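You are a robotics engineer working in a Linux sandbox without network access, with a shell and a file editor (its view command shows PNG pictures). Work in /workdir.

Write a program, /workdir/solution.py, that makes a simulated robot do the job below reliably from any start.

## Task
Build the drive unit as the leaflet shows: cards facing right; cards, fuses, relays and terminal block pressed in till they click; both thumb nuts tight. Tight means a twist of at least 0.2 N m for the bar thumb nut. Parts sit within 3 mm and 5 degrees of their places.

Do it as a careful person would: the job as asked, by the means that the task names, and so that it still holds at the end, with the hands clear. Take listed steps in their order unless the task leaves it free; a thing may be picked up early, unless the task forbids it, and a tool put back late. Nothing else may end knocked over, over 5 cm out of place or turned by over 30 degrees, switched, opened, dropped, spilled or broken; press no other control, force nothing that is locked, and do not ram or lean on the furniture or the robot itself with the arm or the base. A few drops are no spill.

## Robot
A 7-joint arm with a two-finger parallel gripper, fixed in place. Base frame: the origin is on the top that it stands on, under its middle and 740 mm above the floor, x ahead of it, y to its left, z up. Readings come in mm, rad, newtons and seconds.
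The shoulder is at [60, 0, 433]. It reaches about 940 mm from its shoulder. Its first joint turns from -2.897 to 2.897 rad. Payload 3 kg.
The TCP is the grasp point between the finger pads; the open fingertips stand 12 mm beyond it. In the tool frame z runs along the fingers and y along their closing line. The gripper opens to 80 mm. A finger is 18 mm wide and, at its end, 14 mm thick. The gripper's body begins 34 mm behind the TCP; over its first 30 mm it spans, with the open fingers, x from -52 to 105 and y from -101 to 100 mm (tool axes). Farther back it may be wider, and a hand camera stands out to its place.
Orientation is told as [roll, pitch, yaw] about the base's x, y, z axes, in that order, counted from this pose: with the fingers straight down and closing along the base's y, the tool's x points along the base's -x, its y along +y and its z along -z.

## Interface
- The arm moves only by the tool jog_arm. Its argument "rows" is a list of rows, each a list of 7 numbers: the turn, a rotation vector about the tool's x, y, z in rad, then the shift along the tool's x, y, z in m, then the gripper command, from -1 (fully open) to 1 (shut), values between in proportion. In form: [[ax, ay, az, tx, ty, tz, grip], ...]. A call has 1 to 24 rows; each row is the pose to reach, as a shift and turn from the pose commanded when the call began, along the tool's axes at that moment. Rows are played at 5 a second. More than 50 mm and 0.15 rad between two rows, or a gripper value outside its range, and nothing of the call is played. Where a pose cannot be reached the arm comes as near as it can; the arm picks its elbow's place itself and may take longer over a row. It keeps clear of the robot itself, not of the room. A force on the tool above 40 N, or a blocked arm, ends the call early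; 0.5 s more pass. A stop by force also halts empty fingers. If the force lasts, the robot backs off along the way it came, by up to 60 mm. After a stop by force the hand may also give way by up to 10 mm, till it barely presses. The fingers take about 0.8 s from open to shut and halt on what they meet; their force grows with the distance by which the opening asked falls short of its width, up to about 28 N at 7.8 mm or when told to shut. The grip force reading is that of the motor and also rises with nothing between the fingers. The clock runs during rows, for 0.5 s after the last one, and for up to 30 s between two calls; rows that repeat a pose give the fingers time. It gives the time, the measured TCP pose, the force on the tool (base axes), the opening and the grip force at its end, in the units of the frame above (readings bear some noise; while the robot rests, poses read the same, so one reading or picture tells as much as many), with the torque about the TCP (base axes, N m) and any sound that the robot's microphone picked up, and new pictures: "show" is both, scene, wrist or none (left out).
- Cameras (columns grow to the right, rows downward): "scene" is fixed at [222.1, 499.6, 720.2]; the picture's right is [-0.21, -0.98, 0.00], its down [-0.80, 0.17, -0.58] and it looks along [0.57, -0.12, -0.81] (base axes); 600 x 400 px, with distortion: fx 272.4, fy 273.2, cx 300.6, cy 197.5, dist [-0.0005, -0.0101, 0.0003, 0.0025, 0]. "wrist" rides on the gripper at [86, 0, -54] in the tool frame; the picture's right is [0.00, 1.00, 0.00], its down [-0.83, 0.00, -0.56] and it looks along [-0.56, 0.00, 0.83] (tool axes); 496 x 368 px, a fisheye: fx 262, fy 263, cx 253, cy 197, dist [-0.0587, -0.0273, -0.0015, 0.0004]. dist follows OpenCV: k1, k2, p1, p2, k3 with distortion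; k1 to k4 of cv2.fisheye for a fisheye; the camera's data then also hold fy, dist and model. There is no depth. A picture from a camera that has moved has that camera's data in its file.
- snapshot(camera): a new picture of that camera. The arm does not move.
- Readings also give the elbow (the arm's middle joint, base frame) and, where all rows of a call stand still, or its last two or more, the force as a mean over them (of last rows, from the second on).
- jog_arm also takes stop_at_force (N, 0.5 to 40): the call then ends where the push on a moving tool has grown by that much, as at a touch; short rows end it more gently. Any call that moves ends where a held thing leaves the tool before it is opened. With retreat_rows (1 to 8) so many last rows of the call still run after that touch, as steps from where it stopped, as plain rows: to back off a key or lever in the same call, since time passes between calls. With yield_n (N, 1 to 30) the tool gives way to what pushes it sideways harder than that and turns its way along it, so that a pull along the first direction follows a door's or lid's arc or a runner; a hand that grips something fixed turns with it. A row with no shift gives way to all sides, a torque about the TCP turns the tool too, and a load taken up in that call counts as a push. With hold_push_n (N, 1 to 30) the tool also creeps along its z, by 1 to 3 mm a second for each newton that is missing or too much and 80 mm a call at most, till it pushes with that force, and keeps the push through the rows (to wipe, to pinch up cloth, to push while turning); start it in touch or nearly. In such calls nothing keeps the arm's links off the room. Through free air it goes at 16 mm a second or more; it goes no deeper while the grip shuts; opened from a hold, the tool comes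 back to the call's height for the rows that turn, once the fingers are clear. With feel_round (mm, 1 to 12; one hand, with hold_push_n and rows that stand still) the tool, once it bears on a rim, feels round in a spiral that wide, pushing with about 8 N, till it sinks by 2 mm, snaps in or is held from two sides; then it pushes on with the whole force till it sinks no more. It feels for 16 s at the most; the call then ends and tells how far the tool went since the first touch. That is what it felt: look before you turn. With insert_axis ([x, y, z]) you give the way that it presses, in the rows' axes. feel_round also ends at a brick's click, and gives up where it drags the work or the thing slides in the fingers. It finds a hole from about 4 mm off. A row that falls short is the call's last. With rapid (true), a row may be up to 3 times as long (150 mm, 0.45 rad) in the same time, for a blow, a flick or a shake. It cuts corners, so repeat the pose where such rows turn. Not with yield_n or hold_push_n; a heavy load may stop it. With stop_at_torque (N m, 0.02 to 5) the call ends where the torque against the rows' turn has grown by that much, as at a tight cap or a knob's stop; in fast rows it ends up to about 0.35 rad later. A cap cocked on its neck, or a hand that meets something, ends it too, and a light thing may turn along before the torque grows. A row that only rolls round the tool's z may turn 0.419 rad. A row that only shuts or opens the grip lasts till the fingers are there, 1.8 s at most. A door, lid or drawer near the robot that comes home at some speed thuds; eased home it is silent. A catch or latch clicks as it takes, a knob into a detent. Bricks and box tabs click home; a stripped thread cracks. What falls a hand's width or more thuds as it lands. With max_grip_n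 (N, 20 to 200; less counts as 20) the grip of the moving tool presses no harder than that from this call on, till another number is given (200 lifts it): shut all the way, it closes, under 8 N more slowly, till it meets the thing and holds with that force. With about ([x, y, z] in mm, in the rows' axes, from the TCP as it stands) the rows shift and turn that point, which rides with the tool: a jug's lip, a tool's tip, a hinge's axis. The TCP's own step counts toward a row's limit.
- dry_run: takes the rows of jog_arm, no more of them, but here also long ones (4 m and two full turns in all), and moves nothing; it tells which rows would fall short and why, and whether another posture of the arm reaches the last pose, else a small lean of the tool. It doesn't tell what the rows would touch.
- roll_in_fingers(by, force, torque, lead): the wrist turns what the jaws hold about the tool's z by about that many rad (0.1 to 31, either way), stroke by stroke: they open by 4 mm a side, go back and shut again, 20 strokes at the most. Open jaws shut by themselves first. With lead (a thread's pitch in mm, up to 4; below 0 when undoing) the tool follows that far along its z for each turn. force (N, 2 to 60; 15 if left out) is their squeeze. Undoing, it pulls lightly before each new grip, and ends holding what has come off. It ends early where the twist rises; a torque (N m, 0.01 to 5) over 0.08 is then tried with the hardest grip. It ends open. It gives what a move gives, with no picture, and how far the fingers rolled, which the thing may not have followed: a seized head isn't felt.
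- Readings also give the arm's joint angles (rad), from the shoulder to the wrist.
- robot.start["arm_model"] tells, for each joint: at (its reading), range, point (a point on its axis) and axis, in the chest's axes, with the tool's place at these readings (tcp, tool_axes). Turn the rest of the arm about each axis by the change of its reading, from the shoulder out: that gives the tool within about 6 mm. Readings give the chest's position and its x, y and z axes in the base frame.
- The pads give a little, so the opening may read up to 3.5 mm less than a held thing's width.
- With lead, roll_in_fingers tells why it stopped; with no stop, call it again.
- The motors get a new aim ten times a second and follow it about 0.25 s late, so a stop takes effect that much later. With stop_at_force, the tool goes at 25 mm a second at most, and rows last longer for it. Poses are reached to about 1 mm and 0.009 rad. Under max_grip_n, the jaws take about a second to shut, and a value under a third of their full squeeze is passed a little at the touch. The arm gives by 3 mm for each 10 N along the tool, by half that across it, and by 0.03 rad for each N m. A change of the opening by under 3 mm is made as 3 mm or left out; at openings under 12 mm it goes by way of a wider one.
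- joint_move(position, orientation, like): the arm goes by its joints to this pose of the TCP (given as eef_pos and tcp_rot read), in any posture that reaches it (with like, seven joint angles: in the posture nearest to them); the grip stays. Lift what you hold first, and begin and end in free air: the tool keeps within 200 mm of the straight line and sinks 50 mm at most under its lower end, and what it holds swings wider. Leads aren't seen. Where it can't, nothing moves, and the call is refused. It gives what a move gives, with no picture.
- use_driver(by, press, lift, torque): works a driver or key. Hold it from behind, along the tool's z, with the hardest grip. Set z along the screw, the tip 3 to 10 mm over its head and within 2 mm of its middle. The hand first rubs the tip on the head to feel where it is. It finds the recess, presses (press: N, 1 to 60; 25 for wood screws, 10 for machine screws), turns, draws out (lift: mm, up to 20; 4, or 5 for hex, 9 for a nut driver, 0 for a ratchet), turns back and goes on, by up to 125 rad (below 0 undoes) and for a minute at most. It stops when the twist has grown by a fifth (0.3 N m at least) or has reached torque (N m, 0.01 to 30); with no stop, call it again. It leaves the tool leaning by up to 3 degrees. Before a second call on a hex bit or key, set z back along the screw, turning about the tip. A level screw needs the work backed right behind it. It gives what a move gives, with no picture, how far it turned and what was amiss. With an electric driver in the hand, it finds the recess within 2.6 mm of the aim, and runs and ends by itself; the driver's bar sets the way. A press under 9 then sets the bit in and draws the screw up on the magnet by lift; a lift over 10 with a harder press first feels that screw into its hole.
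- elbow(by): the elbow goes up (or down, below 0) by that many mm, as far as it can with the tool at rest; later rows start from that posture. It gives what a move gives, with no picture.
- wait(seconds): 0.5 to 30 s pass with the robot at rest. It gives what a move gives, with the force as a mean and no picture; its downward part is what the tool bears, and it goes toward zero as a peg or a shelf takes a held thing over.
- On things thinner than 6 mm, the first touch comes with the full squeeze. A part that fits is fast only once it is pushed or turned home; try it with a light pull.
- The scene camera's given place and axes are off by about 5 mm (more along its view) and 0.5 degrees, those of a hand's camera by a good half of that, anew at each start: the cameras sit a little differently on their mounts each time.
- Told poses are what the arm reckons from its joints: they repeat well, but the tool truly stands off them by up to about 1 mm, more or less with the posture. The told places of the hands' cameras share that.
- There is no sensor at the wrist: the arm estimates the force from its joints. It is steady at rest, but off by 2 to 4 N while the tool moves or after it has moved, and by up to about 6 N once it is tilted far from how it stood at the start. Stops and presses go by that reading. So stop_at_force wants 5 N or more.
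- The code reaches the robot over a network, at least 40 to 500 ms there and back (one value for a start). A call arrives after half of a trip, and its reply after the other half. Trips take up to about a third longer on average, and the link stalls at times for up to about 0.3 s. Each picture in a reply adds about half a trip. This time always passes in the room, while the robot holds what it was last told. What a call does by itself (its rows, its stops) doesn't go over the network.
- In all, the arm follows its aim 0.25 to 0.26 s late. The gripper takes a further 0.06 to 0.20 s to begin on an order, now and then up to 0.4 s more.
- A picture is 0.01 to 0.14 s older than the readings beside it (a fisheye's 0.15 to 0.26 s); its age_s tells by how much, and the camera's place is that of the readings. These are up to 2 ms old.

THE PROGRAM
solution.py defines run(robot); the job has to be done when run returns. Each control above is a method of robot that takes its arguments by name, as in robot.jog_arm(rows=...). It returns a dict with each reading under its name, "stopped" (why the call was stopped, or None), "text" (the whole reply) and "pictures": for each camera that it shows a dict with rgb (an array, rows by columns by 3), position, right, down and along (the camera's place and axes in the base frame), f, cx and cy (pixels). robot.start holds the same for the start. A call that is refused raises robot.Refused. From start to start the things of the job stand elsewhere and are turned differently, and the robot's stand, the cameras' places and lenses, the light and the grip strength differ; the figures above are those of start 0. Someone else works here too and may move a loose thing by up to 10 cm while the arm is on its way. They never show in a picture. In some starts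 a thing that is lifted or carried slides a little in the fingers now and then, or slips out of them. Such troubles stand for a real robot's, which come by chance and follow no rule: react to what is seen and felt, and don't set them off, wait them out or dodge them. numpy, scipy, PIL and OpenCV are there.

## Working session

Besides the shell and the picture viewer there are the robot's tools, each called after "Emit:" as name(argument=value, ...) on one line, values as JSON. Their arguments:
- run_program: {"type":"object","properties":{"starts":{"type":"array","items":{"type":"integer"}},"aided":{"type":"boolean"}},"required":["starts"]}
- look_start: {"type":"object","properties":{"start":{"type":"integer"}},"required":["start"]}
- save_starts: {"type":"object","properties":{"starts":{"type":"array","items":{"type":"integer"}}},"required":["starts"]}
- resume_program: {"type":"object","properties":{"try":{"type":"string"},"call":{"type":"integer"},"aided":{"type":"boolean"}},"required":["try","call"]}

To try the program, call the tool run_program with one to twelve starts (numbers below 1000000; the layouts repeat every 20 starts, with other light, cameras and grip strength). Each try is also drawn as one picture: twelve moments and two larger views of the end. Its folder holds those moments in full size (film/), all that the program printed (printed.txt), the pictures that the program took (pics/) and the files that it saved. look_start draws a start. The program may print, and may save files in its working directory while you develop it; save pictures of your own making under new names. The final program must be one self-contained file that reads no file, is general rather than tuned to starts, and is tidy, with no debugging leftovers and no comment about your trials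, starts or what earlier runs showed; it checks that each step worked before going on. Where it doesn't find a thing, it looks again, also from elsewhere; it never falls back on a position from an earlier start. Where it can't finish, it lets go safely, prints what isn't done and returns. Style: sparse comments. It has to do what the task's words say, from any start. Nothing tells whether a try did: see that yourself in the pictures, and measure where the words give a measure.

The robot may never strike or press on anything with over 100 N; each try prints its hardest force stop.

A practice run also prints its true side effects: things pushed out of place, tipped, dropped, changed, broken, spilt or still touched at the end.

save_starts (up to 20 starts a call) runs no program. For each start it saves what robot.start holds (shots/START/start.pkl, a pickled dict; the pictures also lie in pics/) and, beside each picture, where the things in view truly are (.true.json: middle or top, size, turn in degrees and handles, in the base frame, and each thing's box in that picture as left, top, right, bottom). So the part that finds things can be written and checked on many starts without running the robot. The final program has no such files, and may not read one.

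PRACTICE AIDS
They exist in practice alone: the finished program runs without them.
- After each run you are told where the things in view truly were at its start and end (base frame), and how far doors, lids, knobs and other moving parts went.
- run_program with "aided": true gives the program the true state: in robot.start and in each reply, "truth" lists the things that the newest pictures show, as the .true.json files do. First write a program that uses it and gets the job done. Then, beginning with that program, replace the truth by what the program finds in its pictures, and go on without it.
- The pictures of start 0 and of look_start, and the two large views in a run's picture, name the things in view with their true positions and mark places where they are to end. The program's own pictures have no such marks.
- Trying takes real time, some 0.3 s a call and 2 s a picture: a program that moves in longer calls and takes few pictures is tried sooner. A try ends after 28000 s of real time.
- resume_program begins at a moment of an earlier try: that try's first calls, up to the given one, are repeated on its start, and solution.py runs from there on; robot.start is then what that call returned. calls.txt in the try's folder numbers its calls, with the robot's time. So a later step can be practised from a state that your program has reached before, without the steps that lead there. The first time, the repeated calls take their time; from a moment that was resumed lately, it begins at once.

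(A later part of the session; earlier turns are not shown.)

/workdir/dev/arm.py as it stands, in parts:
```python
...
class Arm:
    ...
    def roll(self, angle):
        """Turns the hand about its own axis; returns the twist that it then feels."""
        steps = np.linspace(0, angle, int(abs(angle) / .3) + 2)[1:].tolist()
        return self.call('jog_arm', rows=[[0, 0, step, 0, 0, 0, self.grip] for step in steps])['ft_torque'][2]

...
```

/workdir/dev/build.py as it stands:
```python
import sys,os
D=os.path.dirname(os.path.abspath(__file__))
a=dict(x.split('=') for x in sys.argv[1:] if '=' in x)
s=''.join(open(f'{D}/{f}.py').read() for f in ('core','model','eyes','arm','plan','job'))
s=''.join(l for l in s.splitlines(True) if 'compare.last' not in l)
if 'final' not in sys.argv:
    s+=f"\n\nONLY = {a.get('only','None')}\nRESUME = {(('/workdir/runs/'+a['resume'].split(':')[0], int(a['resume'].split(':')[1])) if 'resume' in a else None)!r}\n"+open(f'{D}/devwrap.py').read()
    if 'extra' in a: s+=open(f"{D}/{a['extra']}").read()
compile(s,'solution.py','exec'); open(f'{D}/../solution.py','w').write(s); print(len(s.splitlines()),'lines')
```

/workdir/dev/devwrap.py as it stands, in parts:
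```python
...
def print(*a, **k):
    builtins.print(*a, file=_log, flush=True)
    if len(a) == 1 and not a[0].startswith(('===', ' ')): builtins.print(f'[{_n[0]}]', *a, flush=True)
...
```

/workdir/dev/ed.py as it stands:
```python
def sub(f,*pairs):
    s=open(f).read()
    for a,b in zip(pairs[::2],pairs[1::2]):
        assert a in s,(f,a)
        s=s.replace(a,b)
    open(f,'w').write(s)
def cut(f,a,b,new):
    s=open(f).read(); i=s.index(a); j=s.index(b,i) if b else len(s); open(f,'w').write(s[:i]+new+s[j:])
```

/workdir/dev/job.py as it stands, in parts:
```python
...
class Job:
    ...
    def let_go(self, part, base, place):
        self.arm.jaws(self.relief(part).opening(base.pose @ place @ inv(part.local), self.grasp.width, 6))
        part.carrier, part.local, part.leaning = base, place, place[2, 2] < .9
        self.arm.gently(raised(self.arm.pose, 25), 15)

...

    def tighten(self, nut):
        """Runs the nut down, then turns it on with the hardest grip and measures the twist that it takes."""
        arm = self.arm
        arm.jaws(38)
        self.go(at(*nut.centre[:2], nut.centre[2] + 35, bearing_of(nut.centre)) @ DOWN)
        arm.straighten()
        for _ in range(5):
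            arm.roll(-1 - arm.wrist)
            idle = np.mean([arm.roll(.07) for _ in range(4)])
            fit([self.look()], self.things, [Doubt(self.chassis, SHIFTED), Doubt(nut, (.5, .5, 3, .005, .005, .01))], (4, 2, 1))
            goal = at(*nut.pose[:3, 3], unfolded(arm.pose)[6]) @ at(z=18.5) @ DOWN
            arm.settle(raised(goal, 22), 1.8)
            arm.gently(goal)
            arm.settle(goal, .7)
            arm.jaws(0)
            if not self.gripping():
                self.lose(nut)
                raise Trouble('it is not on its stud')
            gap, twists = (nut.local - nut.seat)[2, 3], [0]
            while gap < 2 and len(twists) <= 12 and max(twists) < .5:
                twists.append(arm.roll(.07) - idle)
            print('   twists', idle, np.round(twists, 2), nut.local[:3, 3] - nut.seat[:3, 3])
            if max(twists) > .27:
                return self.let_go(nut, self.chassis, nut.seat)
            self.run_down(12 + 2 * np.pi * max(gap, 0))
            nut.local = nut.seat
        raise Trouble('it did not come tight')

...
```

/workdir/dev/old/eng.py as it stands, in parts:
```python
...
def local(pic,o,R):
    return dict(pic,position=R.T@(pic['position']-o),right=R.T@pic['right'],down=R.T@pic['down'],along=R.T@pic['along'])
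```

```bash
cd /workdir; cat dev/job.py | sed -n 1,380p
```

```text
# ---------------------------------------------------------------- the job

SHIFTED = (2, 2, 1, .004, .004, .015)
STANCES = [frame(turn=np.radians(turn)) for turn in ((0, 0, 0), (90, 0, 0), (-90, 0, 0), (0, 90, 0), (0, -90, 0), (180, 0, 0))]
EIGHTHS = np.arange(8) * np.pi / 4
NUDGES = [(0, 0), (.9, 0), (-.9, 0), (0, 0), (0, .9), (0, -.9), (0, 0), (1.6, 0), (-1.6, 0)]


class Job:
    def __init__(self, robot):
        self.arm = Arm(robot)
        self.lenses = {camera: Lens(picture) for camera, picture in robot.start['pictures'].items()}
        self.mount = np.eye(4)
        self.board = Thing('kit board', board_solids(), None, at())
        self.chassis = Thing('chassis', chassis_solids(), self.board, at())
        self.leaflet = Thing('leaflet', BEHIND_BOARD, self.board, at())
        self.parts = [Part(kind, self.board, home, seat) for kind, home, seat in LEAFLET]
        self.grasp = self.grip_doubt = None
        self.detour = False

    @property
    def things(self):
        return [self.board, self.chassis] + [part for part in self.parts if not part.lost]

    def others(self, thing):
        return [other for other in self.things if other is not thing]

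    def relief(self, without=None):
        return Relief(self.board, self.others(without) + [self.leaflet])

    def route(self, relief, start, goal, part=None, grasp=None):
        points = hand_points(round(self.arm.width))[::5]
        if part:
            points = np.vstack([points, apply(inv(grasp.pose), part.hull)])
        return relief.route(start, goal, points)

    def go(self, goal):
        held = next((part for part in self.parts if part.carrier is self.arm), None)
        self.arm.follow(self.route(self.relief(held), self.arm.pose, goal, held, self.grasp))

    # ------------------------------------------------------------ looking

    def look(self):
        picture = self.arm.stay(show='wrist')['pictures']['wrist']
        return View(picture, self.lenses['wrist'], self.mount, Thing('hand', hand_mask(self.arm.width), None, self.arm.pose))

    def confirm(self, part, view):
        """Refines a part's pose; False, with all as it was, if the picture does not show it there."""
        doubts = [Doubt(part, part.spread), Doubt(self.board, SHIFTED), Doubt(self.chassis, SHIFTED)]
        fit([view], self.things, doubts[:1], (4,))
        fit([view], self.things, doubts, (2, 1))
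        outline = support(view, self.others(part), part)[0]
        near = np.linalg.norm(doubts[0].shift[:3]) < 2.5
        if outline > .48 or near and Evidence(view, self.others(part)).likeness(part) > -.3:
            return True
        for doubt in doubts:
            doubt.thing.local = doubt.expected
        return False

    def find_kit(self):
        """Looks where the scene camera suggests, then all round, till the wrist camera makes out the chassis."""
        cloud, anywhere = top_view(self.things), scatter((350, 0, 0), 600, 30000)
        evidence = [Evidence(View(self.arm.reply['pictures']['scene'], self.lenses['scene']), [])]

        def best(poses):
            return search(evidence, cloud, poses, (50, 50, 0, 0, 0, .3))[0]

        self.arm.shift((0, 0, max(340 - self.arm.pose[2, 3], 0)))
        for bearing in (np.clip(bearing_of(best(anywhere)[:, 3]), -.8, .8), 0, .8, -.8, 1.6, -1.6):
            arc = np.linspace(bearing_of(self.arm.pose[:, 3]), bearing, 3)[1:]
            with contextlib.suppress(Trouble):
                self.arm.follow([at(yaw=angle) @ at(420, 0, 340) @ DOWN for angle in arc])
            view = self.look()
            evidence.append(Evidence(view, []))
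            rough = best(anywhere)
            for turn in (0, np.pi):
                self.board.pose = best(np.tile(rough @ at(yaw=turn), (30, 1, 1)))
                fit([view], self.things, [Doubt(self.board, (20, 20, 2, .005, .005, .1))], (4, 4, 2))
                ahead = apply(inv(view.camera), self.chassis.pose[:3, 3])
                if ahead[2] > .7 * np.linalg.norm(ahead) and support(view, self.others(self.chassis), self.chassis)[0] > .55:
                    return
        raise Trouble('the kit was not found')

    def calibrate(self):
        """Finds how the wrist camera sits on the hand from views of the chassis from several sides."""
        sightings = []
        for x, y, yaw in ((0, -60, 90), (60, -10, 0), (0, 40, -90), (-100, 0, 0)):
            with contextlib.suppress(Trouble):
                self.go(self.chassis.pose @ at(x, y, 170, np.radians(yaw)) @ DOWN)
                view = self.look()
                self.chassis.local = at()
                H = fit([view], self.things, [Doubt(self.chassis, (8, 8, 5, .02, .02, .05))], (4, 2, 1))
                sightings.append((view.camera, self.chassis.pose, H))
        if len(sightings) < 3:
            raise Trouble('the chassis could not be looked at')
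        level = levelled(self.board.pose)
        H = np.diag(np.array([3, 3, 3, .005, .005, .005, 20, 20, .3, .001, .001, .1]) ** -2)
        g = np.zeros(12)
        for camera, pose, information in sightings:
            J = np.c_[-adjoint(inv(pose) @ camera), np.eye(6)]
            weight = inv(inv(information) + np.diag(np.square([.3, .3, .3, .001, .001, .001])))
            H, g = H + J.T @ weight @ J, g + J.T @ weight @ twist_of(inv(level) @ pose)
        mount, chassis = np.linalg.solve(H, g).reshape(2, 6)
        self.mount = moved(mount)
        self.board.pose, self.chassis.local = level @ moved(chassis), at()

    def lose(self, part):
        part.hand_to(self.board)
        part.lost, part.stuck = True, False

    def look_at(self, point, height, side):
        """A view from above a point, with the hand turned to that side (rad) as nearly as the arm can."""
        relief, bearing = self.relief(), bearing_of(point)
        shifts = sorted(itertools.product((0, .8, -.8, 1.6, -1.6), (0, 50, -60, -120), (0, 70, -70, 140, -140)),
                        key=lambda shift: np.linalg.norm(np.multiply(shift, (90, 1, 1))))
        poses = [at(*point[:2], height, bearing + side + turn) @ at(x, y) @ DOWN for turn, x, y in shifts]
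        poses = [pose for pose, margin in zip(poses, self.arm.postures(poses)[1])
                 if margin > .15 and relief.room(pose, self.arm.width) > 0]
        for pose in poses[:12]:
            if self.arm.can_follow(self.route(relief, self.arm.pose, pose)):
                self.go(pose)
                view = self.look()
                fit([view], self.things, [Doubt(self.board, SHIFTED), Doubt(self.chassis, SHIFTED)], (2,))
                return view
        raise Trouble('there is no place to look from')

    def hunt(self, part):
        """Finds a lost part: looks round from high up, and closely at whatever has its colours."""
        self.lose(part)
        relief, last = Relief(self.board, self.things), part.centre
        evidence, passed = [], []

        def gather(point, height, side):
            evidence.append(Evidence(self.look_at(point, height, side), self.things + [self.leaflet]))

        for x, y, side in ((0, 0, 0), (0, 0, 1.5), (0, -90, -1.5), (130, 0, 0), (-130, 0, 0), (0, 70, 1.5)):
            with contextlib.suppress(Trouble):
                middle = last + self.board.pose[:3, :3] @ (x, y, 0)
                gather(middle, 230, side)
                rough, quality = sweep(evidence, relief, part, middle, 160, STANCES, passed)
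                print('   hunt', quality, twist_of(inv(self.board.pose) @ rough))
                if quality > .2:
                    centre = apply(rough, part.middle)
                    gather(centre, 140, side - .7)
                    gather(centre, 140, side + .7)
                    if self.make_out(part, centre, evidence[-2:], relief):
                        return
                    passed.append(centre)
        part.stuck = True
        raise Trouble('it was not found')

    def make_out(self, part, centre, evidence, relief):
        """Settles how a sighted part lies; False if no pose matches the pictures."""
        before, views = part.pose, [e.view for e in evidence]
        home, seat = self.board.pose @ part.home, self.chassis.pose @ part.seat
        resting = [sweep(evidence, relief, part, centre, 20, [stance])[0] for stance in STANCES]
        propped, _ = search(evidence, surface(part), np.repeat(resting, 5, 0), (8, 8, 8, .5, .5, .5))
        pushed = at(*(apply(propped, part.middle) - apply(home, part.middle))[:2]) @ home
        trials = []
        for start in (home, pushed, seat, propped, *resting):
            part.pose = start
            if np.linalg.norm((part.centre - centre)[:2]) < 40:
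                gap = apply(part.local, part.hull)[:, 2].min()
                flat = start is not propped and part.kind.rest != 'holder' and min(abs(gap), abs(gap - FLOOR)) < 1
                part.leaning = not (flat or start is home or start is pushed)
                for scales in ((4, 2), (2, 1)):
                    fit(views, self.things + [part], [Doubt(part, part.spread)], scales)
                part.pose = max(part.twins(range(360)), key=lambda pose: nearness(pose, before) - 10 * abs(pose[2, 1]))
                gains = np.concatenate([e.covered(part) for e in evidence])
                trials.append((part.pose, part.leaning, gains.sum(), len(gains), .02 * nearness(part.pose, before) - .03 * part.leaning))
        if not trials:
            part.pose = before
            return False
        poses, leaning, gains, areas, odds = map(np.array, zip(*trials))
        colours = gains / max(areas[np.argmax(gains)], 20)
        outlines = np.mean([support(view, self.things, part, list(poses)) for view in views], 0)
        best = np.argmax(outlines + .3 * colours + odds)
        part.lost = min(outlines[best], .3 * colours[best]) < .1 or outlines[best] + .3 * colours[best] < .35
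        part.pose, part.leaning = before if part.lost else poses[best], leaning[best]
        if not part.lost and np.linalg.norm(part.centre - apply(seat, part.middle)) < 3:
            part.carrier, part.local = self.chassis, part.seat
        print('   hunted', outlines, colours, best, part.lost, twist_of(inv(self.board.pose) @ poses[best]))
        return not part.lost

    def take_stock(self, part):
        """Checks on the loose parts round this one; one of them may have been put in the hand's way."""
        for other in self.things[2:]:
            if other is not part and other.carrier is self.board and np.linalg.norm(other.centre - part.centre) < 170:
                if not self.confirm(other, self.look_at(other.centre, 120, 0)):
                    self.hunt(other)

    # ------------------------------------------------------------ taking

    def usable(self, relief, pose, choices, play):
        """Those of the grasps that have room and reach at this pose of the part, with their costs added to."""
        fitting = {}
        for grasp, cost in choices.items():
            tool = pose @ grasp.pose
            if tool[2, 2] < -.5 and all(relief.room(tool, grasp.width + gap) > 0 for gap in (TIGHT, -2)):
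                fitting[grasp] = cost + 6 / max(relief.room(tool, grasp.width + play), .5)
        if not fitting:
            return {}
        margins = self.arm.postures([raised(pose @ grasp.pose, z) for grasp in fitting for z in (0, 55)])[1]
        return {grasp: fitting[grasp] + 12 * max(.3 - margin, 0)
                for grasp, margin in zip(fitting, margins.reshape(-1, 2).min(1)) if margin > 0}

    def choose_grasp(self, part, relief, origin, target, choices):
        """The easiest of the grasps with which the part can be carried from the origin to the target, or None."""
        for grasp in sorted(choices, key=choices.get)[:20]:
            source = origin @ grasp.pose
            carry = self.route(relief, source, target @ grasp.pose, part, grasp)
            if self.arm.postures(carry)[1].min() > .02 and self.arm.can_follow(
                    self.route(relief, self.arm.pose, source)[::2] + [source] + carry):
                return grasp
        return None

    def pick(self, part, grasp):
        planned = part.pose
        opening = self.relief(part).opening(planned @ grasp.pose, grasp.width, 10)
        self.arm.jaws(opening)
        for height in (60, 22):
            goal = raised(part.pose @ grasp.pose, height)
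            self.go(goal) if height > 30 else self.arm.gently(goal)
            part.lost = not self.confirm(part, self.look())
            if part.lost or part.distance(planned) > 8:
                raise Trouble('it is not where it was')
        goal = part.pose @ grasp.pose
        self.arm.settle(raised(goal, 22), 1.8)
        self.arm.gently(raised(goal, .3))
        self.arm.settle(goal, .7)
        self.grasp = grasp
        self.arm.jaws(0)
        if not self.gripping():
            self.arm.jaws(opening)
            raise Trouble('the fingers did not close on it')
        part.hand_to(self.arm)
        part.local = moved(twist_of(part.local @ grasp.pose) * (1, 0, 1, 0, 1, 0)) @ inv(grasp.pose)
        self.expect_in_hand(part, part.leaning)
        if not self.arm.follow([raised(self.arm.pose, 20)], 10, stop_at_force=20):
            self.arm.jaws(opening)
            self.lose(part)
            raise Trouble('it did not come away')

    def gripping(self):
        return abs(self.arm.width + 1 - self.grasp.width) < 3

    def expect_in_hand(self, part, upset):
        along, slide = (1, 1.5) if upset else (1, .3) if part.kind is FUSE else (.3, .6)
        swing = .08 if upset else .04 if part.kind.rest == 'holder' else .01
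        self.grip_doubt = Doubt(part, (along, 1.2, slide, .01, swing, .012), self.arm.pose)

    def track(self, part, base, view):
        """Refines where the base is and how the part sits in the fingers, in which it may have slid down."""
        doubt, expected = self.grip_doubt, self.grip_doubt.expected
        fit([view], self.things, [Doubt(base, SHIFTED), doubt], (4, 2, 1))
        steady = part.pose
        part.local = at(y=(part.local - expected)[1, 3]) @ expected
        slid = [raised(part.pose, -slide) for slide in np.arange(0, 15, 1.2)]
        best = np.argmax(support(view, self.others(part), part, slid))
        if best:
            part.pose = slid[best]
            doubt.expected = part.local
            fit([view], self.things, [Doubt(base, SHIFTED), doubt], (2, 1))
            before, after = support(view, self.others(part), part, [steady, part.pose])
            if after > max(before + .02, .1):
                return
        part.pose, doubt.expected = steady, expected

    # ------------------------------------------------------------ placing

    def align(self, part, base, place, entry):
        """Brings the held part to just over its place, by what the camera sees of both."""
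        heights = apply(place, part.hull)[:, 2]
        feet = part.hull[heights < heights.min() + 1]

        def over(height):
            return base.pose @ raised(place, height) @ inv(part.local)

        self.go(over(entry + 50))
        self.arm.gently(over(entry + 14))
        for attempt in range(5):
            aimed = over(entry + 3)
            self.track(part, base, self.look())
            held = apply(part.local, feet)
            self.arm.settle(over(entry + 3), .5 if attempt else 1.8, held)
            if attempt and abs(apply(over(entry + 3), held) - apply(aimed, held))[:, :2].max() < .8:
                return

    def lower(self, part, base, place, entry, catch=0):
        """Lowers the held part in short steps till it clicks or bears on something; returns the height left."""
        def left():
            return (inv(base.pose) @ part.pose - place)[2, 3]

        up, rest = base.pose[:3, 2], self.arm.push
        for _ in range(70):
            height, load = left(), self.arm.push - rest
            limit = 9 if not catch else 12 if self.arm.clicked or height > 9 else catch if height > 2.5 else 28
            if load > limit or height < -16:
                self.arm.shift(max(load - 2, 0) * .3 * up)
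                came_free = left() < height - 1.5
                if came_free and height > 0 and not self.arm.clicked:
                    continue
                break
            step = 1.5 if load > 8 else 2 if height > entry - 3 else np.clip(height / 3, 2, 7)
            aim = self.arm.toward(base.pose @ raised(place, height) @ inv(part.local)) if load < 5 else self.arm.pose
            self.arm.follow([frame(-step * up) @ aim])
        return height

    def let_go(self, part, base, place):
        self.arm.jaws(self.relief(part).opening(base.pose @ place @ inv(part.local), self.grasp.width, 6))
        part.carrier, part.local, part.leaning = base, place, place[2, 2] < .9
        self.arm.gently(raised(self.arm.pose, 25), 15)

    def set_down(self, part, spot, anyhow=False):
        self.align(part, self.board, spot, 14 if part.kind.rest == 'holder' and spot[2, 2] > .9 else 4)
        if self.lower(part, self.board, spot, 14) > 4 and not anyhow:
            self.expect_in_hand(part, True)
            raise Trouble('it did not go down')
        self.let_go(part, self.board, spot)

    def insert(self, part):
        kind = part.kind
        sideways = (inv(part.local)[:3, :2] @ NUDGES[part.blocked % len(NUDGES)])[:2]
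        place = part.seat @ at(*sideways)
        self.arm.clicked = False
        self.align(part, self.chassis, place, kind.entry)
        height = self.lower(part, self.chassis, place, kind.entry, kind.catch)
        if not self.arm.clicked and height > (2.5 if kind.catch else kind.entry - 3):
            part.blocked += 1
            self.expect_in_hand(part, True)
            raise Trouble('it did not go in')
        if kind is NUT:
            return self.let_go(part, self.chassis, raised(part.seat, height))
        self.let_go(part, self.chassis, part.seat)
        if not self.arm.clicked and (kind.catch or height > 2):
            self.press(part)
        elif not self.arm.clicked:
            self.check_seat(part)

    def check_seat(self, part):
        view = self.look()
        fit([view], self.things, [Doubt(self.chassis, SHIFTED)], (2, 1))
        seated, *proud = support(view, self.others(part), part, [raised(part.pose, z) for z in (0, 7, 11, 15)])
        if seated < max(*proud, .07):
            self.lose(part)
            raise Trouble('it does not sit in its place')

    def press(self, part):
        """Pushes a part that stands in its socket home with the shut fingers, and feels how deep it is."""
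        relief, top = self.relief(part), part.pose @ at(z=part.hull[:, 2].max() + 12)
        poses = [top @ at(yaw=yaw) @ DOWN for yaw in EIGHTHS]
        margins = self.arm.postures(poses)[1]
        goal = poses[np.argmax([min(relief.room(pose, 0), 4) + 10 * min(margin, .2) for pose, margin in zip(poses, margins)])]
        self.go(raised(goal, part.kind.entry + 25))
        self.arm.jaws(0)
        self.arm.settle(raised(goal, part.kind.entry + 6), 1)
        probe = Thing('top', part.solids, self.arm, inv(goal) @ part.pose)
        height = self.lower(probe, self.chassis, part.seat, part.kind.entry, max(part.kind.catch, 15))
        if not self.arm.clicked and abs(height) > 2:
            part.local, part.leaning = part.seat @ at(z=max(height, 0)), True
            part.hand_to(self.board)
            part.blocked += 1
            raise Trouble('it did not go home')
        self.arm.gently(raised(self.arm.pose, 25), 15)

    def run_down(self, angle):
        """Spins a nut down its stud in strokes that the last joint can make alone; ends open above it."""
        arm = self.arm
        for _ in range(14):
            reply = arm.call('roll_in_fingers', by=max(min(angle, 1.7 - arm.wrist), .2), force=25, torque=.25, lead=1)
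            angle -= reply['fingers rolled']
            arm.opening = arm.width
            arm.jaws(max(arm.width, 38))
            if reply['stopped'] or angle < .5:
                break
            arm.roll(-3.1 - arm.wrist)
        arm.shift((0, 0, 22))
```

```bash
cd /workdir/dev; for f in core model eyes arm plan job; do cp $f.py old/${f}_029.py; done; python3 - <<'E'
from ed import *
sub('job.py', '''            gap, twists = (nut.local - nut.seat)[2, 3], [0]
            while gap < 2 and len(twists) <= 12 and max(twists) < .5:
                twists.append(arm.roll(.07) - idle)
            print('   twists', idle, np.round(twists, 2), nut.local[:3, 3] - nut.seat[:3, 3])
            if max(twists) > .27:
                return self.let_go(nut, self.chassis, nut.seat)
''','''            gap = (nut.local - nut.seat)[2, 3]
            if gap < 2 and self.wring() - idle > .22:
                return self.let_go(nut, self.chassis, nut.seat)
''')
sub('job.py', '''    def tighten(self, nut):
''','''    def wring(self):
        """Turns a gripped nut till it is firm or its ridges force the jaws apart; the twist felt, if either came."""
        twists, narrowest = [0], self.arm.width
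        for _ in range(30):
            twists.append(self.arm.roll(.07))
            narrowest = min(narrowest, self.arm.width)
            print('   twist', round(twists[-1], 2), self.arm.width)
            if self.arm.width > narrowest + .35 or min(twists[-2:]) > .5:
                return max(twists[-8:])
        return -np.inf

    def tighten(self, nut):
''')
E
sed -n 448,545p job.py
```

```text
                if self.usable(relief, place, wanted, 10):
                    choices = self.usable(relief, place, every, 6)
                    shared = {grasp: cost + choices[grasp] for grasp, cost in first.items() if grasp in choices}
                    grasp = self.choose_grasp(part, relief, part.pose, place, shared)
                    if grasp:
                        self.detour = True
                        self.pick(part, grasp)
                        return self.set_down(part, spot)
                    onward.update(choices)
            wanted = {**wanted, **onward}
        part.stuck = True
        raise Trouble('there is no way to take it')

    def put_back(self, part, anyhow=False):
        relief, held = self.relief(part), {Grasp(inv(part.local), self.grasp.width): 0}
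        for spot in self.stands(part) + self.beds(part, STANCES):
            if self.usable(relief, self.board.pose @ spot, held, 6):
                return self.set_down(part, spot, anyhow)
        raise Trouble('there is no place to put it down')

    def recover(self, part):
        """Gets the hand clear after trouble, with the part if it is still held."""
        self.arm.stay()
        if part.carrier is self.arm and not self.gripping():
            self.lose(part)
        if part.carrier is not self.arm and self.arm.opening == 0:
            self.arm.jaws(self.arm.width + 8)
        self.arm.gently(raised(self.arm.pose, np.clip(170 - self.arm.pose[2, 3], 0, 50)), 20)

    def advance(self, part):
        """Takes a part on from wherever it is; True once it is fitted."""
        if part.carrier is self.arm and (self.detour or part.blocked in (3, 6, 9)):
            self.put_back(part)
        if part.lost or part.stuck:
            self.hunt(part)
        if part.carrier is self.board:
            self.fetch(part)
        if part.carrier is self.board:
            return False
        if part.carrier is self.arm:
            self.insert(part)
        elif part.kind is not NUT:
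            self.press(part)
        if part.kind is NUT:
            self.tighten(part)
        return True

    def install(self, part):
        """Fits a part, mending what goes wrong on the way; False if it has to be left."""
        patience, fitted = 10, False
        while patience > 0 and not fitted:
            patience -= 1
            try:
                fitted = self.advance(part)
            except Trouble as trouble:
                print(f'{part.name}: {trouble}')
                with contextlib.suppress(Trouble):
                    self.recover(part)
                    if part.carrier is self.board and not (part.lost or part.stuck):
                        self.take_stock(part)
                patience -= 4 * part.stuck
        for anyhow in (False, False, True):
            if part.carrier is self.arm:
                with contextlib.suppress(Trouble):
                    self.put_back(part, anyhow)
                with contextlib.suppress(Trouble):
                    self.recover(part)
        with contextlib.suppress(Trouble):
            self.withdraw()
        return fitted

    def withdraw(self):
        self.board.local, self.chassis.local = levelled(self.board.local), levelled(self.chassis.local)
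        self.go(self.chassis.pose @ at(0, -20, 190) @ DOWN)
        self.arm.straighten()


def run(robot):
    job = Job(robot)
    left = list(job.parts)
    try:
        job.find_kit()
        job.calibrate()
        *inside, bar, left_nut, right_nut = job.parts
        for stage in (inside, [bar], [left_nut, right_nut]):
            for part in stage * 2:
                if part in left and job.install(part):
                    left.remove(part)
            if any(part in left for part in stage):
                raise Trouble('a part could not be fitted')
        print('The drive unit is built.')
    except Trouble as trouble:
        print(f'Stopped, as {trouble}. Not fitted: {", ".join(part.name for part in left)}.')
```

```bash
cd /workdir/dev; python3 build.py && python3 -c "import ast;ast.parse(open('/workdir/solution.py').read())" && wc -l ../solution.py
```

```text
1665 lines
1665 ../solution.py
```

Emit:
run_program(starts=[121,122,123,124,125,126,127,128,129,130])

```text
start 121: the program ran to its end; ended at 73 s after 15 calls; force stops 0; side effects: none; picture: runs/030_start121/film.png
truly, at the start (base frame, mm): smoothing capacitor middle [571.0, 434.0, 32.0], turned 45.0 degrees; cooling fan middle [624.0, 487.0, 33.0], turned 45.0 degrees; card clamp bar middle [576.0, 139.0, 20.0], turned 45.0 degrees; cartridge fuse middle [705.0, 292.0, 21.0], turned 45.0 degrees; cartridge fuse middle [751.0, 338.0, 21.0], turned 45.0 degrees; brake relay middle [659.0, 331.0, 26.0], turned 45.0 degrees; brake relay middle [701.0, 373.0, 26.0], turned 45.0 degrees; terminal block middle [627.0, 391.0, 20.0], turned 45.0 degrees; processor card middle [225.0, 45.0, 44.0], turned 45.0 degrees; axis driver card middle [264.0, 84.0,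 44.0], turned 45.0 degrees; axis driver card middle [301.0, 121.0, 44.0], turned 45.0 degrees; axis driver card middle [308.0, -34.0, 44.0], turned 45.0 degrees; axis driver card middle [345.0, 3.0, 44.0], turned 45.0 degrees; axis driver card middle [382.0, 40.0, 44.0], turned 45.0 degrees; bar thumb nut middle [744.0, 416.0, 16.0], turned 45.0 degrees; bar thumb nut middle [698.0, 462.0, 16.0], turned 45.0 degrees
truly, at the end (base frame, mm): smoothing capacitor middle [571.0, 434.0, 32.0], turned 45.0 degrees; cooling fan middle [624.0, 487.0, 33.0], turned 45.0 degrees; card clamp bar middle [576.0, 139.0, 20.0], turned 45.0 degrees; cartridge fuse middle [705.0, 292.0, 21.0], turned 45.0 degrees; cartridge fuse middle [751.0, 338.0, 21.0], turned 45.0 degrees; brake relay middle [659.0, 331.0, 26.0], turned 45.0 degrees; brake relay middle [701.0, 373.0, 26.0], turned 45.0 degrees; terminal block middle [627.0, 391.0, 20.0], turned 45.0 degrees; processor card middle [225.0, 45.0, 44.0], turned 45.0 degrees; axis driver card middle [264.0, 84.0, 44.0], turned 45.0 degrees; axis driver card middle [301.0, 121.0, 44.0], turned 45.0 degrees; axis driver card middle [308.0, -34.0, 44.0], turned 45.0 degrees; axis driver card middle [345.0, 3.0, 44.0], turned 45.0 degrees; axis driver card middle [382.0, 40.0, 44.0], turned 45.0 degrees; bar thumb nut middle [744.0, 416.0, 16.0], turned 45.0 degrees; bar thumb nut middle [698.0, 462.0, 16.0], turned 45.0 degrees
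[15] Stopped, as the kit was not found. Not fitted: fuse, fuse, relay, relay, terminal block, capacitor, fan, processor card, axis card, axis card, axis card, axis card, axis card, clamp bar, thumb nut, thumb nut.
[15] END real 164s cpu 53s

start 122: the program ran to its end; ended at 1300 s after 677 calls; force stops 0; side effects: none; picture: runs/030_start122/film.png
truly, at the start (base frame, mm): smoothing capacitor middle [535.0, 469.0, 32.0], turned 45.0 degrees; cooling fan middle [588.0, 522.0, 33.0], turned 45.0 degrees; card clamp bar middle [540.0, 174.0, 20.0], turned 45.0 degrees; cartridge fuse middle [670.0, 327.0, 21.0], turned 45.0 degrees; cartridge fuse middle [716.0, 373.0, 21.0], turned 45.0 degrees; brake relay middle [624.0, 366.0, 26.0], turned 45.0 degrees; brake relay middle [666.0, 409.0, 26.0], turned 45.0 degrees; terminal block middle [592.0, 426.0, 20.0], turned 45.0 degrees; processor card middle [189.0, 81.0, 44.0], turned 45.0 degrees; axis driver card middle [229.0, 120.0, 44.0], turned 45.0 degrees; axis driver card middle [265.0, 156.0, 44.0], turned 45.0 degrees; axis driver card middle [273.0, 2.0, 44.0], turned 45.0 degrees; axis driver card middle [310.0, 38.0, 44.0], turned 45.0 degrees; axis driver card middle [347.0, 75.0, 44.0], turned 45.0 degrees; bar thumb nut middle [709.0, 451.0, 16.0], turned 45.0 degrees; bar thumb nut middle [663.0, 497.0, 16.0], turned 45.0 degrees
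truly, at the end (base frame, mm): smoothing capacitor middle [490.0, 355.0, 43.0], turned 45.0 degrees; cooling fan middle [523.0, 375.0, 44.0], turned 44.0 degrees; card clamp bar middle [414.0, 248.0, 96.0], turned 45.0 degrees; cartridge fuse middle [418.0, 148.0, 28.0], turned 45.0 degrees; cartridge fuse middle [461.0, 191.0, 28.0], turned 45.0 degrees; brake relay middle [501.0, 230.0, 37.0], turned 45.0 degrees; brake relay middle [532.0, 261.0, 37.0], turned 45.0 degrees; terminal block middle [570.0, 300.0, 31.0], turned 45.0 degrees; processor card middle [366.0, 200.0, 55.0], turned 45.0 degrees; axis driver card middle [387.0, 222.0, 56.0], turned 45.0 degrees; axis driver card middle [426.0, 260.0, 55.0], turned 45.0 degrees; axis driver card middle [407.0, 241.0, 55.0], turned 45.0 degrees; axis driver card middle [445.0, 279.0, 55.0], turned 45.0 degrees; axis driver card middle [464.0, 298.0, 55.0], turned 45.0 degrees; bar thumb nut middle [346.0, 180.0, 108.0], turned -38.0 degrees; bar thumb nut middle [481.0, 315.0, 108.0], turned 19.0 degrees
[103] relay: it slipped out of the fingers
[412] axis card: it slipped out of the fingers
[677] The drive unit is built.
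[677] END real 1986s cpu 174s

start 123: the program ran to its end; ended at 1094 s after 611 calls; force stops 0; side effects: none; picture: runs/030_start123/film.png
truly, at the start (base frame, mm): smoothing capacitor middle [571.0, 434.0, 32.0], turned 45.0 degrees; cooling fan middle [624.0, 487.0, 33.0], turned 45.0 degrees; card clamp bar middle [576.0, 139.0, 20.0], turned 45.0 degrees; cartridge fuse middle [705.0, 292.0, 21.0], turned 45.0 degrees; cartridge fuse middle [751.0, 338.0, 21.0], turned 45.0 degrees; brake relay middle [659.0, 331.0, 26.0], turned 45.0 degrees; brake relay middle [701.0, 373.0, 26.0], turned 45.0 degrees; terminal block middle [627.0, 391.0, 20.0], turned 45.0 degrees; processor card middle [225.0, 45.0, 44.0], turned 45.0 degrees; axis driver card middle [264.0, 84.0, 44.0], turned 45.0 degrees; axis driver card middle [301.0, 121.0, 44.0], turned 45.0 degrees; axis driver card middle [308.0, -34.0, 44.0], turned 45.0 degrees; axis driver card middle [345.0, 3.0, 44.0], turned 45.0 degrees; axis driver card middle [382.0, 40.0, 44.0], turned 45.0 degrees; bar thumb nut middle [744.0, 416.0, 16.0], turned 45.0 degrees; bar thumb nut middle [698.0, 462.0, 16.0], turned 45.0 degrees
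truly, at the end (base frame, mm): smoothing capacitor middle [525.0, 319.0, 43.0], turned 45.0 degrees; cooling fan middle [559.0, 340.0, 44.0], turned 45.0 degrees; card clamp bar middle [450.0, 213.0, 96.0], turned 45.0 degrees; cartridge fuse middle [453.0, 113.0, 28.0], turned 45.0 degrees; cartridge fuse middle [496.0, 156.0, 28.0], turned 45.0 degrees; brake relay middle [536.0, 195.0, 37.0], turned 45.0 degrees; brake relay middle [568.0, 226.0, 37.0], turned 45.0 degrees; terminal block middle [606.0, 264.0, 31.0], turned 45.0 degrees; processor card middle [401.0, 165.0, 55.0], turned 45.0 degrees; axis driver card middle [422.0, 186.0, 56.0], turned 45.0 degrees; axis driver card middle [461.0, 225.0, 56.0], turned 45.0 degrees; axis driver card middle [442.0, 206.0, 56.0], turned 45.0 degrees; axis driver card middle [480.0, 244.0, 55.0], turned 45.0 degrees; axis driver card middle [499.0, 263.0, 55.0], turned 45.0 degrees; bar thumb nut middle [381.0, 145.0, 108.0], turned 19.0 degrees; bar thumb nut middle [516.0, 280.0, 108.0], turned 18.0 degrees
[611] The drive unit is built.
[611] END real 1569s cpu 137s

start 124: the program ran to its end; ended at 1116 s after 592 calls; force stops 0; side effects: none; picture: runs/030_start124/film.png
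truly, at the start (base frame, mm): smoothing capacitor middle [571.0, 434.0, 32.0], turned 45.0 degrees; cooling fan middle [624.0, 487.0, 33.0], turned 45.0 degrees; card clamp bar middle [576.0, 139.0, 20.0], turned 45.0 degrees; cartridge fuse middle [705.0, 292.0, 21.0], turned 45.0 degrees; cartridge fuse middle [751.0, 338.0, 21.0], turned 45.0 degrees; brake relay middle [659.0, 331.0, 26.0], turned 45.0 degrees; brake relay middle [701.0, 373.0, 26.0], turned 45.0 degrees; terminal block middle [627.0, 391.0, 20.0], turned 45.0 degrees; processor card middle [225.0, 45.0, 44.0], turned 45.0 degrees; axis driver card middle [264.0, 84.0, 44.0], turned 45.0 degrees; axis driver card middle [301.0, 121.0, 44.0], turned 45.0 degrees; axis driver card middle [308.0, -34.0, 44.0], turned 45.0 degrees; axis driver card middle [345.0, 3.0, 44.0], turned 45.0 degrees; axis driver card middle [382.0, 40.0, 44.0], turned 45.0 degrees; bar thumb nut middle [744.0, 416.0, 16.0], turned 45.0 degrees; bar thumb nut middle [698.0, 462.0, 16.0], turned 45.0 degrees
truly, at the end (base frame, mm): smoothing capacitor middle [525.0, 319.0, 43.0], turned 45.0 degrees; cooling fan middle [559.0, 340.0, 44.0], turned 45.0 degrees; card clamp bar middle [576.0, 139.0, 20.0], turned 45.0 degrees; cartridge fuse middle [642.0, 226.0, 13.0], turned 38.0 degrees; cartridge fuse middle [497.0, 155.0, 28.0], turned 45.0 degrees; brake relay middle [536.0, 195.0, 37.0], turned 45.0 degrees; brake relay middle [567.0, 226.0, 37.0], turned 45.0 degrees; terminal block middle [606.0, 265.0, 31.0], turned 45.0 degrees; processor card middle [401.0, 165.0, 55.0], turned 45.0 degrees; axis driver card middle [423.0, 186.0, 55.0], turned 45.0 degrees; axis driver card middle [461.0, 224.0, 55.0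], turned 45.0 degrees; axis driver card middle [442.0, 205.0, 55.0], turned 45.0 degrees; axis driver card middle [480.0, 243.0, 55.0], turned 45.0 degrees; axis driver card middle [499.0, 262.0, 55.0], turned 45.0 degrees; bar thumb nut middle [744.0, 416.0, 16.0], turned 45.0 degrees; bar thumb nut middle [698.0, 462.0, 16.0], turned 45.0 degrees
[24] fuse: it slipped out of the fingers
[42] fuse: it is not where it was
[56] fuse: it is not where it was
[70] fuse: it is not where it was
[86] fuse: it is not where it was
[100] fuse: it is not where it was
[114] fuse: it is not where it was
[130] fuse: it is not where it was
[146] fuse: it is not where it was
[160] fuse: it is not where it was
[164] FAILED 0
[223] relay: it is not where it was
[577] fuse: there is no way to take it
[588] fuse: there is no way to take it
[592] FAILED 0
[592] Stopped, as a part could not be fitted. Not fitted: fuse, clamp bar, thumb nut, thumb nut.
[592] END real 1450s cpu 317s

start 125: the program ran to its end; ended at 1277 s after 613 calls; force stops 0; side effects: none; picture: runs/030_start125/film.png
truly, at the start (base frame, mm): smoothing capacitor middle [710.0, -97.0, 32.0], turned 0.0 degrees; cooling fan middle [785.0, -97.0, 33.0], turned 0.0 degrees; card clamp bar middle [505.0, -309.0, 20.0], turned 0.0 degrees; cartridge fuse middle [705.0, -292.0, 21.0], turned 0.0 degrees; cartridge fuse middle [770.0, -292.0, 21.0], turned 0.0 degrees; brake relay middle [700.0, -232.0, 26.0], turned 0.0 degrees; brake relay middle [760.0, -232.0, 26.0], turned 0.0 degrees; terminal block middle [720.0, -167.0, 20.0], turned 0.0 degrees; processor card middle [191.0, -127.0, 44.0], turned 0.0 degrees; axis driver card middle [246.0, -127.0, 44.0], turned 0.0 degrees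; axis driver card middle [298.0, -127.0, 44.0], turned 0.0 degrees; axis driver card middle [194.0, -242.0, 44.0], turned 0.0 degrees; axis driver card middle [246.0, -242.0, 44.0], turned 0.0 degrees; axis driver card middle [298.0, -242.0, 44.0], turned 0.0 degrees; bar thumb nut middle [820.0, -232.0, 16.0], turned 0.0 degrees; bar thumb nut middle [820.0, -167.0, 16.0], turned 0.0 degrees
truly, at the end (base frame, mm): smoothing capacitor middle [597.0, -146.0, 43.0], turned 0.0 degrees; cooling fan middle [634.0, -155.0, 44.0], turned 0.0 degrees; card clamp bar middle [467.0, -168.0, 96.0], turned 0.0 degrees; cartridge fuse middle [400.0, -241.0, 28.0], turned 0.0 degrees; cartridge fuse middle [460.0, -241.0, 28.0], turned 0.0 degrees; brake relay middle [517.0, -241.0, 37.0], turned 0.0 degrees; brake relay middle [561.0, -241.0, 37.0], turned 0.0 degrees; terminal block middle [615.0, -241.0, 31.0], turned 0.0 degrees; processor card middle [400.0, -167.0, 55.0], turned 0.0 degrees; axis driver card middle [430.0, -167.0, 55.0], turned 0.0 degrees; axis driver card middle [484.0, -167.0, 55.0], turned 0.0 degrees; axis driver card middle [457.0, -167.0, 55.0], turned 0.0 degrees; axis driver card middle [511.0, -167.0, 55.0], turned 0.0 degrees; axis driver card middle [538.0, -167.0, 55.0], turned 0.0 degrees; bar thumb nut middle [372.0, -167.0, 108.0], turned -24.0 degrees; bar thumb nut middle [563.0, -167.0, 108.0], turned -25.0 degrees
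[613] The drive unit is built.
[613] END real 1956s cpu 135s

start 126: the program ran to its end; ended at 1174 s after 609 calls; force stops 0; side effects: none; picture: runs/030_start126/film.png
truly, at the start (base frame, mm): smoothing capacitor middle [571.0, 434.0, 32.0], turned 45.0 degrees; cooling fan middle [624.0, 487.0, 33.0], turned 45.0 degrees; card clamp bar middle [576.0, 139.0, 20.0], turned 45.0 degrees; cartridge fuse middle [705.0, 292.0, 21.0], turned 45.0 degrees; cartridge fuse middle [751.0, 338.0, 21.0], turned 45.0 degrees; brake relay middle [659.0, 331.0, 26.0], turned 45.0 degrees; brake relay middle [701.0, 373.0, 26.0], turned 45.0 degrees; terminal block middle [627.0, 391.0, 20.0], turned 45.0 degrees; processor card middle [225.0, 45.0, 44.0], turned 45.0 degrees; axis driver card middle [264.0, 84.0, 44.0], turned 45.0 degrees; axis driver card middle [301.0, 121.0, 44.0], turned 45.0 degrees; axis driver card middle [308.0, -34.0, 44.0], turned 45.0 degrees; axis driver card middle [345.0, 3.0, 44.0], turned 45.0 degrees; axis driver card middle [382.0, 40.0, 44.0], turned 45.0 degrees; bar thumb nut middle [744.0, 416.0, 16.0], turned 45.0 degrees; bar thumb nut middle [698.0, 462.0, 16.0], turned 45.0 degrees
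truly, at the end (base frame, mm): smoothing capacitor middle [525.0, 319.0, 43.0], turned 45.0 degrees; cooling fan middle [559.0, 339.0, 44.0], turned 45.0 degrees; card clamp bar middle [450.0, 212.0, 96.0], turned 45.0 degrees; cartridge fuse middle [455.0, 112.0, 28.0], turned 45.0 degrees; cartridge fuse middle [497.0, 155.0, 28.0], turned 45.0 degrees; brake relay middle [537.0, 195.0, 37.0], turned 46.0 degrees; brake relay middle [568.0, 226.0, 37.0], turned 45.0 degrees; terminal block middle [606.0, 264.0, 31.0], turned 45.0 degrees; processor card middle [402.0, 164.0, 55.0], turned 45.0 degrees; axis driver card middle [423.0, 185.0, 55.0], turned 46.0 degrees; axis driver card middle [461.0, 224.0, 55.0], turned 45.0 degrees; axis driver card middle [442.0, 204.0, 55.0], turned 45.0 degrees; axis driver card middle [480.0, 243.0, 55.0], turned 45.0 degrees; axis driver card middle [499.0, 262.0, 55.0], turned 45.0 degrees; bar thumb nut middle [382.0, 144.0, 108.0], turned 21.0 degrees; bar thumb nut middle [517.0, 280.0, 108.0], turned 18.0 degrees
[609] The drive unit is built.
[609] END real 1738s cpu 139s

start 127: the program ran to its end; ended at 1250 s after 622 calls; force stops 0; side effects: none; picture: runs/030_start127/film.png
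truly, at the start (base frame, mm): smoothing capacitor middle [571.0, 433.0, 32.0], turned 45.0 degrees; cooling fan middle [624.0, 486.0, 33.0], turned 45.0 degrees; card clamp bar middle [576.0, 139.0, 20.0], turned 45.0 degrees; cartridge fuse middle [705.0, 292.0, 21.0], turned 45.0 degrees; cartridge fuse middle [751.0, 338.0, 21.0], turned 45.0 degrees; brake relay middle [659.0, 331.0, 26.0], turned 45.0 degrees; brake relay middle [701.0, 373.0, 26.0], turned 45.0 degrees; terminal block middle [627.0, 391.0, 20.0], turned 45.0 degrees; processor card middle [225.0, 45.0, 44.0], turned 45.0 degrees; axis driver card middle [264.0, 84.0, 44.0], turned 45.0 degrees; axis driver card middle [301.0, 121.0, 44.0], turned 45.0 degrees; axis driver card middle [308.0, -34.0, 44.0], turned 45.0 degrees; axis driver card middle [345.0, 3.0, 44.0], turned 45.0 degrees; axis driver card middle [382.0, 40.0, 44.0], turned 45.0 degrees; bar thumb nut middle [744.0, 416.0, 16.0], turned 45.0 degrees; bar thumb nut middle [698.0, 462.0, 16.0], turned 45.0 degrees
truly, at the end (base frame, mm): smoothing capacitor middle [525.0, 319.0, 43.0], turned 44.0 degrees; cooling fan middle [559.0, 339.0, 44.0], turned 45.0 degrees; card clamp bar middle [450.0, 213.0, 96.0], turned 45.0 degrees; cartridge fuse middle [454.0, 113.0, 28.0], turned 45.0 degrees; cartridge fuse middle [497.0, 156.0, 28.0], turned 45.0 degrees; brake relay middle [536.0, 195.0, 37.0], turned 46.0 degrees; brake relay middle [567.0, 226.0, 37.0], turned 45.0 degrees; terminal block middle [606.0, 265.0, 31.0], turned 45.0 degrees; processor card middle [401.0, 165.0, 55.0], turned 45.0 degrees; axis driver card middle [423.0, 186.0, 55.0], turned 45.0 degrees; axis driver card middle [461.0, 225.0, 55.0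], turned 45.0 degrees; axis driver card middle [442.0, 205.0, 55.0], turned 45.0 degrees; axis driver card middle [480.0, 244.0, 55.0], turned 45.0 degrees; axis driver card middle [499.0, 263.0, 55.0], turned 45.0 degrees; bar thumb nut middle [381.0, 145.0, 108.0], turned 22.0 degrees; bar thumb nut middle [517.0, 280.0, 108.0], turned 22.0 degrees
[622] The drive unit is built.
[622] END real 1887s cpu 129s

start 128: the program ran to its end; ended at 1092 s after 618 calls; force stops 0; side effects: none; picture: runs/030_start128/film.png
truly, at the start (base frame, mm): smoothing capacitor middle [571.0, 434.0, 32.0], turned 45.0 degrees; cooling fan middle [624.0, 487.0, 33.0], turned 45.0 degrees; card clamp bar middle [576.0, 139.0, 20.0], turned 45.0 degrees; cartridge fuse middle [705.0, 292.0, 21.0], turned 45.0 degrees; cartridge fuse middle [751.0, 338.0, 21.0], turned 45.0 degrees; brake relay middle [659.0, 331.0, 26.0], turned 45.0 degrees; brake relay middle [701.0, 373.0, 26.0], turned 45.0 degrees; terminal block middle [627.0, 391.0, 20.0], turned 45.0 degrees; processor card middle [225.0, 45.0, 44.0], turned 45.0 degrees; axis driver card middle [264.0, 84.0, 44.0], turned 45.0 degrees; axis driver card middle [301.0, 121.0, 44.0], turned 45.0 degrees; axis driver card middle [308.0, -34.0, 44.0], turned 45.0 degrees; axis driver card middle [345.0, 3.0, 44.0], turned 45.0 degrees; axis driver card middle [382.0, 40.0, 44.0], turned 45.0 degrees; bar thumb nut middle [744.0, 416.0, 16.0], turned 45.0 degrees; bar thumb nut middle [698.0, 462.0, 16.0], turned 45.0 degrees
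truly, at the end (base frame, mm): smoothing capacitor middle [526.0, 319.0, 43.0], turned 44.0 degrees; cooling fan middle [559.0, 339.0, 44.0], turned 45.0 degrees; card clamp bar middle [450.0, 212.0, 96.0], turned 45.0 degrees; cartridge fuse middle [454.0, 112.0, 28.0], turned 45.0 degrees; cartridge fuse middle [497.0, 155.0, 28.0], turned 45.0 degrees; brake relay middle [537.0, 195.0, 37.0], turned 45.0 degrees; brake relay middle [568.0, 226.0, 37.0], turned 45.0 degrees; terminal block middle [606.0, 264.0, 31.0], turned 45.0 degrees; processor card middle [402.0, 164.0, 55.0], turned 45.0 degrees; axis driver card middle [423.0, 186.0, 56.0], turned 45.0 degrees; axis driver card middle [461.0, 224.0, 56.0], turned 45.0 degrees; axis driver card middle [442.0, 205.0, 55.0], turned 45.0 degrees; axis driver card middle [480.0, 243.0, 55.0], turned 45.0 degrees; axis driver card middle [499.0, 262.0, 55.0], turned 45.0 degrees; bar thumb nut middle [382.0, 145.0, 108.0], turned 11.0 degrees; bar thumb nut middle [517.0, 280.0, 108.0], turned 15.0 degrees
[618] The drive unit is built.
[618] END real 1645s cpu 155s

start 129: the program ran to its end; ended at 1090 s after 635 calls; force stops 0; side effects: none; picture: runs/030_start129/film.png
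truly, at the start (base frame, mm): smoothing capacitor middle [571.0, 433.0, 32.0], turned 45.0 degrees; cooling fan middle [624.0, 486.0, 33.0], turned 45.0 degrees; card clamp bar middle [576.0, 139.0, 20.0], turned 45.0 degrees; cartridge fuse middle [705.0, 292.0, 21.0], turned 45.0 degrees; cartridge fuse middle [751.0, 338.0, 21.0], turned 45.0 degrees; brake relay middle [659.0, 331.0, 26.0], turned 45.0 degrees; brake relay middle [701.0, 373.0, 26.0], turned 45.0 degrees; terminal block middle [627.0, 391.0, 20.0], turned 45.0 degrees; processor card middle [225.0, 45.0, 44.0], turned 45.0 degrees; axis driver card middle [264.0, 84.0, 44.0], turned 45.0 degrees; axis driver card middle [301.0, 121.0, 44.0], turned 45.0 degrees; axis driver card middle [308.0, -34.0, 44.0], turned 45.0 degrees; axis driver card middle [345.0, 3.0, 44.0], turned 45.0 degrees; axis driver card middle [382.0, 40.0, 44.0], turned 45.0 degrees; bar thumb nut middle [744.0, 416.0, 16.0], turned 45.0 degrees; bar thumb nut middle [698.0, 462.0, 16.0], turned 45.0 degrees
truly, at the end (base frame, mm): smoothing capacitor middle [525.0, 320.0, 43.0], turned 46.0 degrees; cooling fan middle [558.0, 340.0, 44.0], turned 45.0 degrees; card clamp bar middle [449.0, 214.0, 96.0], turned 45.0 degrees; cartridge fuse middle [453.0, 113.0, 28.0], turned 45.0 degrees; cartridge fuse middle [496.0, 156.0, 28.0], turned 45.0 degrees; brake relay middle [536.0, 195.0, 37.0], turned 45.0 degrees; brake relay middle [567.0, 226.0, 37.0], turned 45.0 degrees; terminal block middle [605.0, 265.0, 31.0], turned 45.0 degrees; processor card middle [401.0, 165.0, 55.0], turned 45.0 degrees; axis driver card middle [422.0, 187.0, 55.0], turned 45.0 degrees; axis driver card middle [460.0, 225.0, 56.0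], turned 45.0 degrees; axis driver card middle [441.0, 206.0, 56.0], turned 45.0 degrees; axis driver card middle [480.0, 244.0, 55.0], turned 45.0 degrees; axis driver card middle [499.0, 263.0, 55.0], turned 45.0 degrees; bar thumb nut middle [381.0, 145.0, 108.0], turned 22.0 degrees; bar thumb nut middle [516.0, 280.0, 108.0], turned 22.0 degrees
[419] axis card: it did not go in
[635] The drive unit is built.
[635] END real 1695s cpu 140s

start 130: the program ran to its end; ended at 1335 s after 649 calls; force stops 0; side effects: none; picture: runs/030_start130/film.png
truly, at the start (base frame, mm): smoothing capacitor middle [535.0, 469.0, 32.0], turned 45.0 degrees; cooling fan middle [588.0, 522.0, 33.0], turned 45.0 degrees; card clamp bar middle [540.0, 174.0, 20.0], turned 45.0 degrees; cartridge fuse middle [670.0, 327.0, 21.0], turned 45.0 degrees; cartridge fuse middle [716.0, 373.0, 21.0], turned 45.0 degrees; brake relay middle [624.0, 366.0, 26.0], turned 45.0 degrees; brake relay middle [666.0, 409.0, 26.0], turned 45.0 degrees; terminal block middle [592.0, 426.0, 20.0], turned 45.0 degrees; processor card middle [189.0, 81.0, 44.0], turned 45.0 degrees; axis driver card middle [229.0, 120.0, 44.0], turned 45.0 degrees; axis driver card middle [265.0, 156.0, 44.0], turned 45.0 degrees; axis driver card middle [273.0, 2.0, 44.0], turned 45.0 degrees; axis driver card middle [310.0, 38.0, 44.0], turned 45.0 degrees; axis driver card middle [347.0, 75.0, 44.0], turned 45.0 degrees; bar thumb nut middle [709.0, 451.0, 16.0], turned 45.0 degrees; bar thumb nut middle [663.0, 497.0, 16.0], turned 45.0 degrees
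truly, at the end (base frame, mm): smoothing capacitor middle [490.0, 354.0, 43.0], turned 45.0 degrees; cooling fan middle [524.0, 375.0, 44.0], turned 45.0 degrees; card clamp bar middle [414.0, 248.0, 96.0], turned 45.0 degrees; cartridge fuse middle [419.0, 148.0, 28.0], turned 45.0 degrees; cartridge fuse middle [462.0, 191.0, 28.0], turned 45.0 degrees; brake relay middle [502.0, 230.0, 37.0], turned 45.0 degrees; brake relay middle [533.0, 262.0, 37.0], turned 45.0 degrees; terminal block middle [571.0, 300.0, 31.0], turned 45.0 degrees; processor card middle [367.0, 200.0, 55.0], turned 45.0 degrees; axis driver card middle [388.0, 221.0, 55.0], turned 45.0 degrees; axis driver card middle [426.0, 260.0, 55.0], turned 45.0 degrees; axis driver card middle [407.0, 240.0, 55.0], turned 45.0 degrees; axis driver card middle [445.0, 279.0, 55.0], turned 45.0 degrees; axis driver card middle [464.0, 298.0, 55.0], turned 45.0 degrees; bar thumb nut middle [347.0, 180.0, 108.0], turned 18.0 degrees; bar thumb nut middle [482.0, 315.0, 108.0], turned 16.0 degrees
[349] axis card: it did not go in
[438] axis card: it did not go in
[649] The drive unit is built.
[649] END real 1917s cpu 145s
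```

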